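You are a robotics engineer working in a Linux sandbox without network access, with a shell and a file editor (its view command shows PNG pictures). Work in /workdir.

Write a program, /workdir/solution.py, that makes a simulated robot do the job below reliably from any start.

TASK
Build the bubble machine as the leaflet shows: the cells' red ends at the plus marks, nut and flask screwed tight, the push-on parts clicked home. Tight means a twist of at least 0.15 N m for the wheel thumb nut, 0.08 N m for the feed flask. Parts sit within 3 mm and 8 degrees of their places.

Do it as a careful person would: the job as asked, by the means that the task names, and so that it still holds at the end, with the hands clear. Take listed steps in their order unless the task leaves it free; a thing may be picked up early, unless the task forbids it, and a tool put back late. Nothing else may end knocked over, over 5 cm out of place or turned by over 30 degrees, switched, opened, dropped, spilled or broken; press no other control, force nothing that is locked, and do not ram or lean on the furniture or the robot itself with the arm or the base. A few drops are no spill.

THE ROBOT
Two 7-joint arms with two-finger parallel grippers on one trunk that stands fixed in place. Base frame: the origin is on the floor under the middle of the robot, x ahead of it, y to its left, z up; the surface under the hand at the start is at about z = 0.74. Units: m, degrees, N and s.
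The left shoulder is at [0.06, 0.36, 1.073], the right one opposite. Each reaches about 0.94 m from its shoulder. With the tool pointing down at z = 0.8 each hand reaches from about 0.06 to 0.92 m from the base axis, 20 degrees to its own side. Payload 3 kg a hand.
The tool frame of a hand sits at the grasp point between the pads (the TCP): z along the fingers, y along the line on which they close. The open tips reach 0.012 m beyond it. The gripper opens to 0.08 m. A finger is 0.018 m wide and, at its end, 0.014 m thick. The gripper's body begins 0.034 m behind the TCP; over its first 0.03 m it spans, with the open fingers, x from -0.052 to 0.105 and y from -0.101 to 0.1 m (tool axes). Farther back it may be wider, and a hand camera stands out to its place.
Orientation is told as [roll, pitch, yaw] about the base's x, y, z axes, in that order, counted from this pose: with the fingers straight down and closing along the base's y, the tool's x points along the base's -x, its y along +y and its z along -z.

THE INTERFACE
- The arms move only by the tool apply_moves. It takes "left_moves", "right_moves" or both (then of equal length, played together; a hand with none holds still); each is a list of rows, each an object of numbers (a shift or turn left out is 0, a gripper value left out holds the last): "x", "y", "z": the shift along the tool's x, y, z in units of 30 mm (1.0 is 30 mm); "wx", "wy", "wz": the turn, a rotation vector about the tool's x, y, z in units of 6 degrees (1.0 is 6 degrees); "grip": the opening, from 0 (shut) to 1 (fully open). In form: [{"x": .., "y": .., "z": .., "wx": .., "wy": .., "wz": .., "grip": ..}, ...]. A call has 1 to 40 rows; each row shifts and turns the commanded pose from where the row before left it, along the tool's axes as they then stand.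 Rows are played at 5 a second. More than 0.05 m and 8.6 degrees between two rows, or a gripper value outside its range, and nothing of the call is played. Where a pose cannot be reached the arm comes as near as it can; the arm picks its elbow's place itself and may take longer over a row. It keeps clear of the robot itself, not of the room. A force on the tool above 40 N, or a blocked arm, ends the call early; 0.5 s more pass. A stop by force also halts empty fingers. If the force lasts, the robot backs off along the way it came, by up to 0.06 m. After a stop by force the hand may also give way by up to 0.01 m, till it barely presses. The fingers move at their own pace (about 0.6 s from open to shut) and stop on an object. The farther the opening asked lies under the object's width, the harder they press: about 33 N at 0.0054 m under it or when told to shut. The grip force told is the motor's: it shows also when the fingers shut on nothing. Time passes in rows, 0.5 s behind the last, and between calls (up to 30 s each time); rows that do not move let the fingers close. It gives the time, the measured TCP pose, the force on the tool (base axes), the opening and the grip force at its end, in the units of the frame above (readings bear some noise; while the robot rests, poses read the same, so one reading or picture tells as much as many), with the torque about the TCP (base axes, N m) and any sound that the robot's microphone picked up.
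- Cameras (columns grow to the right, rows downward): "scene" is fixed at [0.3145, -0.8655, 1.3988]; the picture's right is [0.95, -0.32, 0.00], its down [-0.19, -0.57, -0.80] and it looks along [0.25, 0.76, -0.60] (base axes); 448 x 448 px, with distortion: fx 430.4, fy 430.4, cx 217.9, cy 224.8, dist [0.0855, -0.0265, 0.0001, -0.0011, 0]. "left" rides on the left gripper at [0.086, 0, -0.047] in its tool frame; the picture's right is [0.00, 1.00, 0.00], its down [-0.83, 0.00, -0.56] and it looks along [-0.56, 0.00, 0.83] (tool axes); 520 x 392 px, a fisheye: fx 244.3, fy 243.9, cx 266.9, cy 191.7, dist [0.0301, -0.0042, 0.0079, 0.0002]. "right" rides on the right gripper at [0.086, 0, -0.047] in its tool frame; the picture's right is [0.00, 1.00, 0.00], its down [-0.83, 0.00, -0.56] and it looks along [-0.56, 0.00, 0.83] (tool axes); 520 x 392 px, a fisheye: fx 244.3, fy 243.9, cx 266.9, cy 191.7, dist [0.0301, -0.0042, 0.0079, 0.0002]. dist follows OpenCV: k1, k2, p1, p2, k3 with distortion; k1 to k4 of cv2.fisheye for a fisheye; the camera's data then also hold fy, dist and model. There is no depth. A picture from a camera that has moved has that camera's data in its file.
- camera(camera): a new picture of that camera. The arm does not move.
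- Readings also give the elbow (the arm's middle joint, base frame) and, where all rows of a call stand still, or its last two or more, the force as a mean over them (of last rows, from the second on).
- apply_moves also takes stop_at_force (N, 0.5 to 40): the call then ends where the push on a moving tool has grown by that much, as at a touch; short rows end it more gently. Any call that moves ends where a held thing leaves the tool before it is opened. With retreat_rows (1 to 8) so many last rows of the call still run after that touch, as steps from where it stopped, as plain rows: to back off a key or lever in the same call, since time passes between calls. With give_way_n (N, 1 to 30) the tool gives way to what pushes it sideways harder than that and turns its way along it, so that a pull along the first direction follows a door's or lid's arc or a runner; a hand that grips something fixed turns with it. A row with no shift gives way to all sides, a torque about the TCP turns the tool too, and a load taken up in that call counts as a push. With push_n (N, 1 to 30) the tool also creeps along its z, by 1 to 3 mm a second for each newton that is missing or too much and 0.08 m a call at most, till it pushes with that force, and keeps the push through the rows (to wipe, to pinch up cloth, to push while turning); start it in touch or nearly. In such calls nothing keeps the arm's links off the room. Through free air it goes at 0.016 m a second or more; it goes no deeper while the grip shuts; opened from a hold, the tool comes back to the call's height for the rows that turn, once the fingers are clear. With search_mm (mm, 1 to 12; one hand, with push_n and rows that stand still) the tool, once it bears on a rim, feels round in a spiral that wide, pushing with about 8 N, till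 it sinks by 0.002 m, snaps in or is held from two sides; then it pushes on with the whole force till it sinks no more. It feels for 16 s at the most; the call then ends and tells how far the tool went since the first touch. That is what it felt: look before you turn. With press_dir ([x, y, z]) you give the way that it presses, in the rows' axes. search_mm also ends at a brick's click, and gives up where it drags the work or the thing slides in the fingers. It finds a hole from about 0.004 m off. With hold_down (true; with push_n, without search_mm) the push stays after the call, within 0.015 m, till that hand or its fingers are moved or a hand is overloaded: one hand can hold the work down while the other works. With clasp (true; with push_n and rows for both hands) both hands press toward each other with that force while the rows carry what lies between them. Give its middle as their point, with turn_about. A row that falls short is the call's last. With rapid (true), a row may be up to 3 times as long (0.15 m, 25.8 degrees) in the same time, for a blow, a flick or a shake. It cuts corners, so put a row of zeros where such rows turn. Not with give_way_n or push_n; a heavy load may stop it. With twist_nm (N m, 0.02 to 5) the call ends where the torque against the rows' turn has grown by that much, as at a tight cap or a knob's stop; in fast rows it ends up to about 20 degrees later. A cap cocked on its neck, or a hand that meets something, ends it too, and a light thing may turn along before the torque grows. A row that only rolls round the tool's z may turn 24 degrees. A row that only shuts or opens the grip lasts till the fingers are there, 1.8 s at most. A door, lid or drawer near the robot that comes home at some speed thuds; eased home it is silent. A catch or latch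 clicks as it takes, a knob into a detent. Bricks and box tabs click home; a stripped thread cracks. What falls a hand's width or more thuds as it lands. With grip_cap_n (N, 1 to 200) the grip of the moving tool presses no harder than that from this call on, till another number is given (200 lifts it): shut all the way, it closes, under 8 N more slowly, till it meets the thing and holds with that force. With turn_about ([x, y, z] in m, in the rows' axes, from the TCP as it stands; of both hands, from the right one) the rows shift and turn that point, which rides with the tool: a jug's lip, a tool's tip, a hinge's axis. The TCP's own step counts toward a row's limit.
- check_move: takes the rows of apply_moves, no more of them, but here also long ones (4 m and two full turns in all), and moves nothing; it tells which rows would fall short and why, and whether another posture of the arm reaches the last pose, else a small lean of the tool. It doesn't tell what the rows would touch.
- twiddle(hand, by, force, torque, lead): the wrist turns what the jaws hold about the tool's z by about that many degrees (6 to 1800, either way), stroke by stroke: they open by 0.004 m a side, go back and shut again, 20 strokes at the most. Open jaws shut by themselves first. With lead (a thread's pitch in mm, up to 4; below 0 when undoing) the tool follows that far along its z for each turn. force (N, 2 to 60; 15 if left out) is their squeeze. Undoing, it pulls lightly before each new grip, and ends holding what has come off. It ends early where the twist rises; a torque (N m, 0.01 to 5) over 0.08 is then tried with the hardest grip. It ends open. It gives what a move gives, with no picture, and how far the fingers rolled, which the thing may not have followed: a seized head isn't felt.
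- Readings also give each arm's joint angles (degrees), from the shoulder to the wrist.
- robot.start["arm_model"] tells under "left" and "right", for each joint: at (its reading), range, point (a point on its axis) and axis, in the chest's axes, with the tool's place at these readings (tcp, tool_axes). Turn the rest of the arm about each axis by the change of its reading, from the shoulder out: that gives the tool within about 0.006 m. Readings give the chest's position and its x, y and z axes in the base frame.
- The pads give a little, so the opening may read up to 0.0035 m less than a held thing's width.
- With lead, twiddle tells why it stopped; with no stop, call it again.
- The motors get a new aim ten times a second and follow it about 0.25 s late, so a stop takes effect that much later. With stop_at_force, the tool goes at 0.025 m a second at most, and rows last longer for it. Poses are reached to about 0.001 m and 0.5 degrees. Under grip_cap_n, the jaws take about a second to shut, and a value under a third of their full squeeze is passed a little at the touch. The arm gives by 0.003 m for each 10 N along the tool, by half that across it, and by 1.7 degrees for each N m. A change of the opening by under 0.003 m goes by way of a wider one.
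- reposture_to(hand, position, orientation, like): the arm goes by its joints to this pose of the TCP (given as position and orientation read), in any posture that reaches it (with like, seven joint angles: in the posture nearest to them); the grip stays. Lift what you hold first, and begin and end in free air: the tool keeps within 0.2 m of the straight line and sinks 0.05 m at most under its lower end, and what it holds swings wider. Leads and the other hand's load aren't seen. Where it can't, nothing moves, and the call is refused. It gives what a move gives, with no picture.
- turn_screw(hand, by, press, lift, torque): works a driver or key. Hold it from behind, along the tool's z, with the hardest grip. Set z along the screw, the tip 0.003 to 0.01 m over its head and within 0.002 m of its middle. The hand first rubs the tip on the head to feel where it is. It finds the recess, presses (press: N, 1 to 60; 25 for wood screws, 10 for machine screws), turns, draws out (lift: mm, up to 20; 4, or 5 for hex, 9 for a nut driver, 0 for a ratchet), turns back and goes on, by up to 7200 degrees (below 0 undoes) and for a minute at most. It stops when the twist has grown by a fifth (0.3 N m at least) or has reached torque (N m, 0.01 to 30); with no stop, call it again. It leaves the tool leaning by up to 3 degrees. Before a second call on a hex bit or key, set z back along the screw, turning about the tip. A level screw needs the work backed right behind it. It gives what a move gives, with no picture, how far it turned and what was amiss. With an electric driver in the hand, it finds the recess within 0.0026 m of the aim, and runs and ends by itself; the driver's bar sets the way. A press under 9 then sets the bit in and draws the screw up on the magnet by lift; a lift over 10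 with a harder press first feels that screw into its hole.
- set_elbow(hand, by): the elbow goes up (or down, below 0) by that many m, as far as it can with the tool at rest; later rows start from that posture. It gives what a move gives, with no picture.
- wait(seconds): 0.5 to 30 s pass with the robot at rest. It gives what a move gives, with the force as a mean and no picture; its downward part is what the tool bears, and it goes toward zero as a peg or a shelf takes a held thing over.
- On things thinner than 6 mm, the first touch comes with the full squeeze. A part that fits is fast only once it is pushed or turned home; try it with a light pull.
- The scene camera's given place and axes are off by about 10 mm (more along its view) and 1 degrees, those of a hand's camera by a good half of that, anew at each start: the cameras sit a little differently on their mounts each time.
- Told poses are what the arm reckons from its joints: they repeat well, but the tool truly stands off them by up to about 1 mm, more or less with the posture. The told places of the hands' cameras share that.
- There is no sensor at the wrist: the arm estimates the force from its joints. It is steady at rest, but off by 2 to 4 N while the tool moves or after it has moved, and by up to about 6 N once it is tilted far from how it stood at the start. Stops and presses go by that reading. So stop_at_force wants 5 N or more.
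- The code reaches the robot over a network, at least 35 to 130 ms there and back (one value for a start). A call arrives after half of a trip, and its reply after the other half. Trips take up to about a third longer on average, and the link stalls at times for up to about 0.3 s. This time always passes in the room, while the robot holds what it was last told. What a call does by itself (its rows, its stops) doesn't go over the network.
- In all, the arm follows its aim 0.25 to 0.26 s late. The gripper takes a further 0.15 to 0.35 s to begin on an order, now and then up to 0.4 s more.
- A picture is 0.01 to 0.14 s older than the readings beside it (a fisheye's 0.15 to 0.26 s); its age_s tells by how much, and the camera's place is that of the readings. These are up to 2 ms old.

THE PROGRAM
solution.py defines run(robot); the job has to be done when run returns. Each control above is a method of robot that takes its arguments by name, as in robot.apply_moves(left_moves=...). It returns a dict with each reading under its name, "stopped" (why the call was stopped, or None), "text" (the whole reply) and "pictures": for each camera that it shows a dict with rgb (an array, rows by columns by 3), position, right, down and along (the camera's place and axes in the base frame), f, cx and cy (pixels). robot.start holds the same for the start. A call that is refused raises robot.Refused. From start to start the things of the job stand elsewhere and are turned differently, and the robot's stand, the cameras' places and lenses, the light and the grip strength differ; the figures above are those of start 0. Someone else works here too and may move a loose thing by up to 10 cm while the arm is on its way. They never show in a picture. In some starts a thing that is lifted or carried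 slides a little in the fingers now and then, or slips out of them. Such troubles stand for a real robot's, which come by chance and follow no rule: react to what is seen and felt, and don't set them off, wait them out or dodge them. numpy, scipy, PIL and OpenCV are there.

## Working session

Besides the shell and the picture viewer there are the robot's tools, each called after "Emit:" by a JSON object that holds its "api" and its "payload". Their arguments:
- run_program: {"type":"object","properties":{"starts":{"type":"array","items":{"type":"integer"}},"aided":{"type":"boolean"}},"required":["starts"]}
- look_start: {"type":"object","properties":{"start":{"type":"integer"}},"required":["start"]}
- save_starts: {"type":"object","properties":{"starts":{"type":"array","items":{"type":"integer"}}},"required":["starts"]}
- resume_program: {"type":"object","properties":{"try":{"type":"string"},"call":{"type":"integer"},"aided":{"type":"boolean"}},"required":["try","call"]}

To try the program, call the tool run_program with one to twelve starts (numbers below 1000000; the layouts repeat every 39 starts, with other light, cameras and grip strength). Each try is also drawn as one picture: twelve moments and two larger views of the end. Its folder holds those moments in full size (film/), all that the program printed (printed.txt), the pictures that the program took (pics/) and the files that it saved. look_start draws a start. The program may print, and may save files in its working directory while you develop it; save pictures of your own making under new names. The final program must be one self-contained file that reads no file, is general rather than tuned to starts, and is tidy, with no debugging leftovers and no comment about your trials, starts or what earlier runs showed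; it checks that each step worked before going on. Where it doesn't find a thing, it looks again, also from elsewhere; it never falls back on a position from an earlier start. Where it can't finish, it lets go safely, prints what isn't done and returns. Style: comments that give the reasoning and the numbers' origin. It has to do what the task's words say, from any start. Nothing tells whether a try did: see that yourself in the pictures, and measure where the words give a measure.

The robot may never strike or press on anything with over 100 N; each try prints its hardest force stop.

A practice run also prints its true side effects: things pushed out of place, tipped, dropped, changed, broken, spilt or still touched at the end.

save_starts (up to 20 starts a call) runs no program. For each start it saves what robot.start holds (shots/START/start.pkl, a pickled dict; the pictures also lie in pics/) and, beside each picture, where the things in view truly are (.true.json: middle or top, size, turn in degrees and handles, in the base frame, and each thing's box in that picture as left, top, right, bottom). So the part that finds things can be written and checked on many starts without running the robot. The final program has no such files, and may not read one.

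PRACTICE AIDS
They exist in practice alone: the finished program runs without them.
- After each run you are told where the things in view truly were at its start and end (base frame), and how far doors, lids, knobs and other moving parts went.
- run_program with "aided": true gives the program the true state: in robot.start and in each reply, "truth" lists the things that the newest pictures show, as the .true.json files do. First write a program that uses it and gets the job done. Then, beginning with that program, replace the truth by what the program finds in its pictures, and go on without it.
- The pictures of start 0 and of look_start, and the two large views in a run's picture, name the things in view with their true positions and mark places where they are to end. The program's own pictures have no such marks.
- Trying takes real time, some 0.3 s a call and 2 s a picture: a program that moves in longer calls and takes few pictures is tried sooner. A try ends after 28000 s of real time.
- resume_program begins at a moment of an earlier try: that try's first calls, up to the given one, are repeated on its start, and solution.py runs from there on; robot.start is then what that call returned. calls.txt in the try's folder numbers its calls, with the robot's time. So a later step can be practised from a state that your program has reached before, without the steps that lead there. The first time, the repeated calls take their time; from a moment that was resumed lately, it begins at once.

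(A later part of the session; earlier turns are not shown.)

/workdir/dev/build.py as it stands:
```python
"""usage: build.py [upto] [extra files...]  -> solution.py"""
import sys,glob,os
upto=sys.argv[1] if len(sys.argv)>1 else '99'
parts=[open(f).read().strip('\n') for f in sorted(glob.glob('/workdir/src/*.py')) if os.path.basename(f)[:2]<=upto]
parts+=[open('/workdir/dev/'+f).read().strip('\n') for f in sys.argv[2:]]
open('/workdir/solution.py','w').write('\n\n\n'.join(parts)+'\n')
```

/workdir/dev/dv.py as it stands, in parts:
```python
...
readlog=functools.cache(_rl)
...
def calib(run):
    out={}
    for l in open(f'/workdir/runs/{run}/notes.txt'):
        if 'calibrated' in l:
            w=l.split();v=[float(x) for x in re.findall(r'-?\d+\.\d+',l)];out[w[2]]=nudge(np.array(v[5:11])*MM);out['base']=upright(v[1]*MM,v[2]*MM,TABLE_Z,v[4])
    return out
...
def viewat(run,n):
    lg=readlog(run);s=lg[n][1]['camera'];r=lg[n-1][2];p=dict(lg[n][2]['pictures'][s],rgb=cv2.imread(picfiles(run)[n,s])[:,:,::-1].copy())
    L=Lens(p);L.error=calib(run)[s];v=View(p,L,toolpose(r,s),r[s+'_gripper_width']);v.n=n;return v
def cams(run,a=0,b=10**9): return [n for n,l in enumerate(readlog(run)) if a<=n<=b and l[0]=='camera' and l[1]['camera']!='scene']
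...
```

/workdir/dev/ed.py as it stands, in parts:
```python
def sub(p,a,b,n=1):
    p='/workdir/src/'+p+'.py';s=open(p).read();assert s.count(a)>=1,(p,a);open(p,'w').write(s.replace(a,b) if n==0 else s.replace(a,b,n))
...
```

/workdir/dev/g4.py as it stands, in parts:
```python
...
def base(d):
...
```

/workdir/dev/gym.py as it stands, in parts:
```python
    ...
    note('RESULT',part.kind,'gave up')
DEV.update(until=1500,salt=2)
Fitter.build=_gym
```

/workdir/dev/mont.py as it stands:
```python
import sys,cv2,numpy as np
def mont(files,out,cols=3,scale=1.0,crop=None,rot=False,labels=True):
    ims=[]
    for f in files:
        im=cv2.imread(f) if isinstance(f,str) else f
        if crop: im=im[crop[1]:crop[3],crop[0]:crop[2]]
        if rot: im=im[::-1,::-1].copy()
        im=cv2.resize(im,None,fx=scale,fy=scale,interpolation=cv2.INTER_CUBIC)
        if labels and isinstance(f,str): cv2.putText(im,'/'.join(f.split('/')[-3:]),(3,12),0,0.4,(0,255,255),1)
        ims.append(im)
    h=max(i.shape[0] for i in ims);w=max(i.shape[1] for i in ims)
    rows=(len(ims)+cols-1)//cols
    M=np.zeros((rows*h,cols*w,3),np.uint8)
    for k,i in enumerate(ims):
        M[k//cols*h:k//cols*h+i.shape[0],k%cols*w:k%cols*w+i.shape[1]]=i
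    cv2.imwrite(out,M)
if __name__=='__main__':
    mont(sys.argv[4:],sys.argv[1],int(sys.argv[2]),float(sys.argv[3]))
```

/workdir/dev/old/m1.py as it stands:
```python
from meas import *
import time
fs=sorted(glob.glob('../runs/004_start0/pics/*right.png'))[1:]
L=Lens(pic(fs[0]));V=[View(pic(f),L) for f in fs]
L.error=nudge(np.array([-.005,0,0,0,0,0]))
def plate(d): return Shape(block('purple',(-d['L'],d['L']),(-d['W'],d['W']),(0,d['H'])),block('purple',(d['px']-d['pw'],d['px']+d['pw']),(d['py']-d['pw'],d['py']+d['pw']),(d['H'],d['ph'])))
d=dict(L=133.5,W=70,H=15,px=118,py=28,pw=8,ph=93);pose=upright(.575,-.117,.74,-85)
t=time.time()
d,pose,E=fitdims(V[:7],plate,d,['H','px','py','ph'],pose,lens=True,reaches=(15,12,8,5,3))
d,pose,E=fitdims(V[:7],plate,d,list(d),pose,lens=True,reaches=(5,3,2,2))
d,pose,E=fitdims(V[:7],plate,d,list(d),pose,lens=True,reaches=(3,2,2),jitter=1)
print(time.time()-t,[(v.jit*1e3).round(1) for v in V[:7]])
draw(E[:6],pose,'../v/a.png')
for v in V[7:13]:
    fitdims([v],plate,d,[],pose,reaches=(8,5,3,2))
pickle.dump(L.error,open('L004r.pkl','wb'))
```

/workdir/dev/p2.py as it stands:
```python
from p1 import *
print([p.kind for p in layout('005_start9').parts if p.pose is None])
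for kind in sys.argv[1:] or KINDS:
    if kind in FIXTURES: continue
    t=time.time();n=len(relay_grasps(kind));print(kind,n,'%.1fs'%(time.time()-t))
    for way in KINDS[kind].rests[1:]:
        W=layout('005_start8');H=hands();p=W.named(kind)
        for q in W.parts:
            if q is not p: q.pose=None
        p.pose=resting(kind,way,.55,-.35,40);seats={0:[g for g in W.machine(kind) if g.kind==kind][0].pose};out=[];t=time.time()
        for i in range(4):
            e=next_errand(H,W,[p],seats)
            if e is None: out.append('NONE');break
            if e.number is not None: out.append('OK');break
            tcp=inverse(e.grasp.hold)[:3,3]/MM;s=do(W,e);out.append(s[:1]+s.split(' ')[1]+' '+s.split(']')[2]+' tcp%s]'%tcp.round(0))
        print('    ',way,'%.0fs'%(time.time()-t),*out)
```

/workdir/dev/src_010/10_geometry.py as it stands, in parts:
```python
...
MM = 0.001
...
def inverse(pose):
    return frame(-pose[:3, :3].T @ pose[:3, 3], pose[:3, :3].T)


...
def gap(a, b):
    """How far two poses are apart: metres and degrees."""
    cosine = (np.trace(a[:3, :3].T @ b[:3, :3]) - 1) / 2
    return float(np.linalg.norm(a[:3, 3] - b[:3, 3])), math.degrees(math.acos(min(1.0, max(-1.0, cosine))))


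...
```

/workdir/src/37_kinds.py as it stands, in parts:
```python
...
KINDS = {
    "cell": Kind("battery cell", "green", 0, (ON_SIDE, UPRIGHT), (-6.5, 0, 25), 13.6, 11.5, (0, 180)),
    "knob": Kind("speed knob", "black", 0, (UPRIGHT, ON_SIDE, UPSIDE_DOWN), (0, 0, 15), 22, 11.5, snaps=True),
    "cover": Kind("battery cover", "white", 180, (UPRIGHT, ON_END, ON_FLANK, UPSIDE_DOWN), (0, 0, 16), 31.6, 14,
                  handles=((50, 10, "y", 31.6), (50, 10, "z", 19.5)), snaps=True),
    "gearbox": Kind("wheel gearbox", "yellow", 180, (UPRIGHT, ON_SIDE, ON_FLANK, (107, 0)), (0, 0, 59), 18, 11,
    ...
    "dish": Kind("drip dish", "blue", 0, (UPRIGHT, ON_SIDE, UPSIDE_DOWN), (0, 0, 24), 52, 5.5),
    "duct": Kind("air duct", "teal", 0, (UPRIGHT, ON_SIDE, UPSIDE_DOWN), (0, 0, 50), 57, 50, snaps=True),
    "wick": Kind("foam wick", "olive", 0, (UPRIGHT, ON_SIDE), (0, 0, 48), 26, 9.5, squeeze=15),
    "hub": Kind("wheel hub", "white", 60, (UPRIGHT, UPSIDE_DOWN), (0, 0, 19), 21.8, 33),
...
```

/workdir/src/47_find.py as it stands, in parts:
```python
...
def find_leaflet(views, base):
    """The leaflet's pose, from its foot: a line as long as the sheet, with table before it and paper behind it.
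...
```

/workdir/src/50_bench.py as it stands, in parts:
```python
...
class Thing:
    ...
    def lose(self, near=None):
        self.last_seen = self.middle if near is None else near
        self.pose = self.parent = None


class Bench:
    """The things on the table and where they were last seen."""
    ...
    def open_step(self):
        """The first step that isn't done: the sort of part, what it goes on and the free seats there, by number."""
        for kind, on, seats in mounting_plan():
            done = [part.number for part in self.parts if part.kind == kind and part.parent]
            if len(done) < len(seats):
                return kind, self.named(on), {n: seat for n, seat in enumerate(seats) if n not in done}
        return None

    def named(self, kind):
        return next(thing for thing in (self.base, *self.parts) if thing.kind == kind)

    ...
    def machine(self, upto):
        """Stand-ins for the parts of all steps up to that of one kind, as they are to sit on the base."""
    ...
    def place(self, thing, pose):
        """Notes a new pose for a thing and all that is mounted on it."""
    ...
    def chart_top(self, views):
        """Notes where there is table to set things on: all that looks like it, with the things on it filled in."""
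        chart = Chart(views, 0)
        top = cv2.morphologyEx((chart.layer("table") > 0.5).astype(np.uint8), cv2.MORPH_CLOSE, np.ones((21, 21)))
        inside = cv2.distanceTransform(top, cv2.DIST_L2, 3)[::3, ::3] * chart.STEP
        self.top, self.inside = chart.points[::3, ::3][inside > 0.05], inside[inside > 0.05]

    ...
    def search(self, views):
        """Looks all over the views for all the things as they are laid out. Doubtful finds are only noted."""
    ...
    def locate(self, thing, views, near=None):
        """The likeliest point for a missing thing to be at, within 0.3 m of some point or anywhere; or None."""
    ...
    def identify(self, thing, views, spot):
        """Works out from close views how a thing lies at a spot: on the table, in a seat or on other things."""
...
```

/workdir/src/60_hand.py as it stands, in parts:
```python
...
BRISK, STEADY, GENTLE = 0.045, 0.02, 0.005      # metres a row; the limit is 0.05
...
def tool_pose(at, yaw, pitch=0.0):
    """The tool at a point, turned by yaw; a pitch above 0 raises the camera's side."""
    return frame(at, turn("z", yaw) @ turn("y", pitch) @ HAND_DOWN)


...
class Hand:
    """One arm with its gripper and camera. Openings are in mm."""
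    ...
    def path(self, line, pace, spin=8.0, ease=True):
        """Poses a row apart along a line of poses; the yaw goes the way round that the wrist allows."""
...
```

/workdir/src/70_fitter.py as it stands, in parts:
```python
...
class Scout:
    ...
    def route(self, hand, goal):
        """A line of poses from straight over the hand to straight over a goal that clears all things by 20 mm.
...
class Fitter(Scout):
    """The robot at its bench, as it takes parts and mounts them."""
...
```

```bash
cd /workdir/dev; cat ed.py; python - <<'E'
from ed import *
sub('37_kinds','''(0, 0, 50), 57, 50, snaps=True),''','''(0, 0, 50), 57, 50,
                 handles=((0, 12, "y", 57),), snaps=True),''')
E
python p2.py duct; cat m1.py | head -40; grep -h "DROP\|slipped" /workdir/runs/010_*/notes.txt | wc -l; for r in 1 20 9 26 4 11 25 37; do echo == $r; grep "DROP\|slipped" /workdir/runs/010_start$r/notes.txt | cut -c1-70 | grep -v "^.*TROUBLE.*xx"; done
```

```text
def sub(p,a,b,n=1):
    p='/workdir/src/'+p+'.py';s=open(p).read();assert s.count(a)>=1,(p,a);open(p,'w').write(s.replace(a,b) if n==0 else s.replace(a,b,n))
def between(p,a,b,new):
    p='/workdir/src/'+p+'.py';s=open(p).read();i=s.index(a);j=s.index(b,i) if b else len(s);open(p,'w').write(s[:i]+new+s[j:])
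['motor']
duct 532 0.6s
     (90, 0) 3s [r2+1  47>45 w57 0>0 tcp[-2.  0. 44.]] OK
     (180, 0) 4s [r22+20  30>60 w57 90>90 tcp[ 0. -0. 12.]] [r2+1  30>60 w57 0>0 tcp[-0.  0. 42.]] OK
from dv import *
def cover(w,t=2.5): return Shape(*square_tube("white",(65.3-w,15.8-w),(65.3,15.8),0.4,19.9-t),block("white",(-65.3,65.3),(-15.8,15.8),(19.9-t,19.9)))
v=viewat('010_start9',315);p=resting('cover',UPSIDE_DOWN,.333,-.031,-101);p,a=fit([v],SHAPES['cover'],p);ims=[]
for w in (1.5,2,2.5,3):
    print(w,[round(agreement_at([v],cover(w,t),p),2) for t in (1.5,2,2.5,3)])
ims.append(over(v,cover(2.5),p,size=520))
run='010_start11';v=viewat(run,322);b=fit([v],SHAPES['plate'],calib(run)['base'])[0];p=b@upright(MOTOR_AT*MM,WHEEL_ROW*MM,DECK*MM);p,a=fit([v],SHAPES['duct'],p);print(a)
g=(np.arange(520)/520-.5)*.065;pts=carry(p,np.stack([*np.meshgrid(g,g),np.full((520,520),.0557)],-1));im=np.clip(v.sample(v.project(pts))[:,:,::-1]*2,0,255).astype(np.uint8)
for r in range(0,31,5): cv2.line(im,(260+r*8,255),(260+r*8,265),(0,255,255))
ims.append(im)
v=viewat('010_start9',295);p=resting('cover',UPRIGHT,.377,-.035,-98);p,a=fit([v],SHAPES['cover'],p);ims.append(over(v,cover(2.5),p,size=520))
save(ims,3)
65
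== 1
236 DROP fan [508.4 109.7 851.3]
236 TROUBLE the fan slipped out of the fingers
296 DROP duct [494.4 84.7 807.9]
296 TROUBLE the air duct slipped out of the fingers
344 DROP wick [495.4 -64.8 836.2]
344 TROUBLE the foam wick slipped out of the fingers
498 DROP wand [414.4 -493.2 781.1]
498 TROUBLE the bubble wand slipped out of the fingers
== 20
 72 DROP cell [336.6 -4.7 814.2]
 72 TROUBLE the battery cell slipped out of the fingers
307 DROP fan [474.8 6.0 851.6]
307 TROUBLE the fan slipped out of the fingers
368 DROP duct [445.3 -66.6 834.2]
368 TROUBLE the air duct slipped out of the fingers
520 DROP wick [445.4 -206.3 924.9]
520 TROUBLE the foam wick slipped out of the fingers
613 DROP wand [436.5 -239.1 893.9]
613 TROUBLE the bubble wand slipped out of the fingers
654 DROP wand [413.9 -157.9 862.0]
654 TROUBLE the bubble wand slipped out of the fingers
== 9
130 DROP knob [454.9 18.0 772.5]
130 TROUBLE the speed knob slipped out of the fingers
300 TROUBLE the battery cover slipped out of the fingers
366 DROP cover [458.0 -79.0 835.2]
366 TROUBLE the battery cover slipped out of the fingers
475 TROUBLE the battery cover slipped out of the fingers
595 TROUBLE the battery cover slipped out of the fingers
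836 DROP wand [538.5 -223.5 893.4]
836 TROUBLE the bubble wand slipped out of the fingers
950 DROP nut [644.3 -344.9 785.9]
950 TROUBLE the wheel thumb nut slipped out of the fingers
== 26
116 DROP knob [624.0 53.1 816.0]
116 TROUBLE the speed knob slipped out of the fingers
293 DROP fan [739.7 81.1 820.3]
293 TROUBLE the fan slipped out of the fingers
343 DROP dish [739.1 -69.3 787.6]
343 TROUBLE the drip dish slipped out of the fingers
== 4
 70 DROP cell [471.0 -1.9 772.3]
 70 TROUBLE the battery cell slipped out of the fingers
347 DROP wand [376.0 -93.5 874.0]
347 TROUBLE the bubble wand slipped out of the fingers
441 DROP duct [626.7 225.1 888.5]
441 TROUBLE the air duct slipped out of the fingers
477 DROP wick [485.2 101.7 925.1]
477 TROUBLE the foam wick slipped out of the fingers
528 DROP hub [617.0 -107.5 899.7]
528 TROUBLE the wheel hub slipped out of the fingers
577 DROP wand [591.0 -145.2 893.1]
577 TROUBLE the bubble wand slipped out of the fingers
612 DROP wand [536.1 69.3 891.1]
612 TROUBLE the bubble wand slipped out of the fingers
== 11
175 TROUBLE the feed arm slipped out of the fingers
325 DROP hub [670.0 -374.5 931.6]
325 TROUBLE 2 the wheel hub slipped out of the fingers
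== 25
167 DROP cover [476.8 314.2 935.8]
167 TROUBLE the battery cover slipped out of the fingers
216 TROUBLE the wheel gearbox slipped out of the fingers
== 37
 63 DROP cell [551.6 259.9 778.1]
 63 TROUBLE the battery cell slipped out of the fingers
330 DROP cover [624.8 -54.2 818.8]
330 TROUBLE the battery cover slipped out of the fingers
815 DROP wick [524.9 45.0 814.7]
815 TROUBLE the foam wick slipped out of the fingers
845 DROP flask [811.5 -127.7 874.9]
845 TROUBLE the feed flask slipped out of the fingers
```

```bash
cd /workdir/dev; cat lib.py | head -30; cat > s1.py <<'E'
from dv import *
import time,sys
G['note']=lambda *a:print('  ',*[np.round(x,2) if not isinstance(x,str) else x for x in a]) if 'search' not in a[0] or VERB else 0
G['dev_finds']=lambda *a:None
VERB=0
def surveyed(run):
    n=int([l for l in open(f'/workdir/runs/{run}/notes.txt') if 'search' in l][0].split()[0])
    V=[viewat(run,k) for k in cams(run,0,n)];W=Bench();W.base.pose=calib(run)['base'];W.leaflet.pose=find_leaflet(V,W.base.pose);W.chart_top(V);t=time.time();W.search(V)
    T={}
    for k in [0]+cams(run,0,n):
        for t_ in readlog(run)[k][2].get('truth',[]): T[t_['name'],tuple(np.round(t_['centre'][:2],2))]=t_
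    out=[]
    for p in W.parts:
        ts=[t_ for (nm,_),t_ in T.items() if nm==KINDS[p.kind].name]
        if p.pose is None:
            if ts: out.append((p.kind,'doubt' if p.last_seen is not None else 'MISSING'))
            elif p.last_seen is not None: out.append((p.kind,'false doubt'))
        else:
            d=min([np.linalg.norm((np.array(t_['centre'])-p.middle)[:2]) for t_ in ts],default=9)/MM
            if d>3: out.append((p.kind,round(d,1)))
    print(run,'%.0fs'%(time.time()-t),out);return W
if __name__=='__main__':
    for r in sys.argv[1:]: surveyed('010_start'+r)
E
(python s1.py 1 20 9 26 & python s1.py 4 11 25 37; wait) 2>&1 | tail -30
```

```text
import os;os.environ.setdefault("OMP_NUM_THREADS","1");os.environ.setdefault("OPENBLAS_NUM_THREADS","1")
import glob,os,json,pickle,sys
def loadsrc(upto='99'):
    g={"note":lambda *a:None}
    for f in sorted(glob.glob('/workdir/src/*.py')):
        if os.path.basename(f)[:2]<=upto: exec(compile(open(f).read(),f,'exec'),g)
    return g
010_start1 16s [('rack', 9000.0), ('stand', 9000.0), ('duct', 9000.0), ('nut', 9000.0), ('flask', 9000.0), ('fan', 9000.0), ('arm', 9000.0)]
010_start20 14s [('rack', 9000.0), ('stand', 9000.0), ('duct', 9000.0), ('nut', 9000.0), ('flask', 9000.0), ('fan', 9000.0), ('arm', 9000.0), ('motor', 'doubt')]
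010_start9 17s [('rack', 9000.0), ('stand', 9000.0), ('duct', 9000.0), ('nut', 9000.0), ('flask', 9000.0), ('fan', 9000.0), ('arm', 9000.0), ('motor', 'doubt')]
010_start26 13s [('rack', 9000.0), ('stand', 9000.0), ('duct', 9000.0), ('nut', 9000.0), ('flask', 9000.0), ('fan', 9000.0), ('arm', 9000.0)]
010_start4 28s [('rack', 9000.0), ('stand', 9000.0), ('duct', 9000.0), ('nut', 9000.0), ('flask', 'false doubt'), ('fan', 9000.0), ('arm', 9000.0), ('motor', 'doubt')]
010_start11 14s [('rack', 9000.0), ('stand', 9000.0), ('duct', 9000.0), ('nut', 9000.0), ('flask', 9000.0), ('fan', 9000.0), ('arm', 9000.0)]
010_start25 14s [('rack', 9000.0), ('stand', 9000.0), ('duct', 9000.0), ('nut', 9000.0), ('flask', 9000.0), ('fan', 9000.0), ('arm', 9000.0)]
010_start37 10s [('rack', 9000.0), ('stand', 9000.0), ('duct', 9000.0), ('nut', 9000.0), ('flask', 9000.0), ('fan', 9000.0), ('arm', 9000.0)]
```

```bash
cd /workdir/dev; python - <<'E'
from dv import *
import collections
c=collections.Counter()
for l in readlog('010_start1'):
    for t in l[2].get('truth',[]): c[t['name']]+=1
print(c)
E
```

```text
Counter({'bubble wand': 3696, 'battery cell': 1060, 'machine base': 616, 'drip dish': 616, 'foam wick': 616, 'wheel hub': 616, 'battery cover': 616, 'speed knob': 616, 'wheel gearbox': 607, 'fan motor': 539, 'fan': 86, 'air duct': 86, 'wheel thumb nut': 77, 'feed arm': 9})
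```

```bash
cd /workdir/dev; cat > s2.py <<'E'
from s1 import *
run='010_start1';W=surveyed(run)
def mount(upto):
    for g in W.machine(upto):
        p=next(p for p in W.parts if p.kind==g.kind and p.loose);k,par,seats=W.open_step();p.parent,p.number=par,min(seats);W.place(p,g.pose)
mount('motor')
C=cams(run,236,262);print(C);V=[viewat(run,n) for n in C];fan=W.named('fan');fan.lose(np.array([.508,.11,.85]))
t=time.time();s=W.locate(fan,V[:2],fan.last_seen);print(s,time.time()-t)
t=time.time();W.identify(fan,V[:4],s);print(fan.pose,time.time()-t)
t=time.time();print(W.locate(W.named('nut'),V),time.time()-t)
F=Fitter.__new__(Fitter);F.bench=W;H=Hand.__new__(Hand);H.side='left';H.part=None;H.aim=tool_pose((.4,.5,1.06),0)
for part in (None,W.named('duct')):
    H.part=part;H.hold=inverse(tool_pose((0,0,.05),0));
    if part: H.aim=tool_pose((.4,.3,.82),0)
    t=time.time();L=F.route(H,tool_pose((.55,-.3,.85),-60));print(time.time()-t,np.array([p[2,3] for p in L]).round(3));P=H.path([H.aim,*L],STEADY);print(len(P),max(gap(a,b)[0] for a,b in zip(P,P[1:])),max(gap(a,b)[1] for a,b in zip(P,P[1:])))
E
python s2.py
```

```text
010_start1 13s [('rack', 9000.0), ('stand', 9000.0), ('duct', 9000.0), ('nut', 9000.0), ('flask', 9000.0), ('fan', 9000.0), ('arm', 9000.0)]
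[241, 244, 248, 256, 262]
     locate fan 0.81 [554.2  180.91 751.75] 0.0
[0.55420223 0.18091197 0.75175   ] 0.322141170501709
None 2.0305709838867188
     locate nut 0.25
None 0.537217378616333
0.10457944869995117 [1.06  1.06  1.056 1.053 1.049 1.046 1.042 1.039 1.035 1.032 1.028 1.025
 1.021 1.018 1.014 1.011 1.007 1.004 1.    0.997 0.993 0.99  0.986 0.983
 0.979 0.976 0.972 0.969 0.965 0.962 0.958 0.955 0.951 0.948 0.944 0.941
 0.937 0.934 0.93  0.927 0.923 0.92  0.916 0.913 0.909 0.906 0.902 0.899
 0.895 0.892 0.888 0.885 0.881 0.878 0.874 0.871 0.867 0.864]
44 0.019445543045810473 1.511229323846496
0.9676916599273682 [0.821 0.831 0.84  0.84  0.84  0.84  0.84  0.84  0.841 0.85  0.85  0.85
 0.854 0.868 0.882 0.897 0.911 0.921 0.93  0.93  0.93  0.93  0.93  0.93
 0.921 0.92  0.92  0.92  0.92  0.92  0.92  0.92  0.92  0.92  0.911 0.897
 0.882 0.868 0.854 0.85  0.85  0.85  0.85 ]
36 0.019471740947492343 2.040264804305694
```

```bash
cd /workdir; sed -i 's/until=1500/until=1200/' dev/gym.py; python dev/build.py 99 rec.py gym.py; python -c "import solution"; cd dev; sed -i 's/V\[:4\]/V[:3]/' s2.py; python s2.py | head -8
```

```text
010_start1 16s [('rack', 9000.0), ('stand', 9000.0), ('duct', 9000.0), ('nut', 9000.0), ('flask', 9000.0), ('fan', 9000.0), ('arm', 9000.0)]
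[241, 244, 248, 256, 262]
     locate fan 0.81 [554.2  180.91 751.75] 0.0
[0.55420223 0.18091197 0.75175   ] 0.33559584617614746
[[ 0.94792822  0.31848404  0.          0.55443549]
 [-0.31848404  0.94792822  0.          0.18082046]
 [ 0.          0.          1.          0.74      ]
 [ 0.          0.          0.          1.        ]] 2.5658962726593018
```

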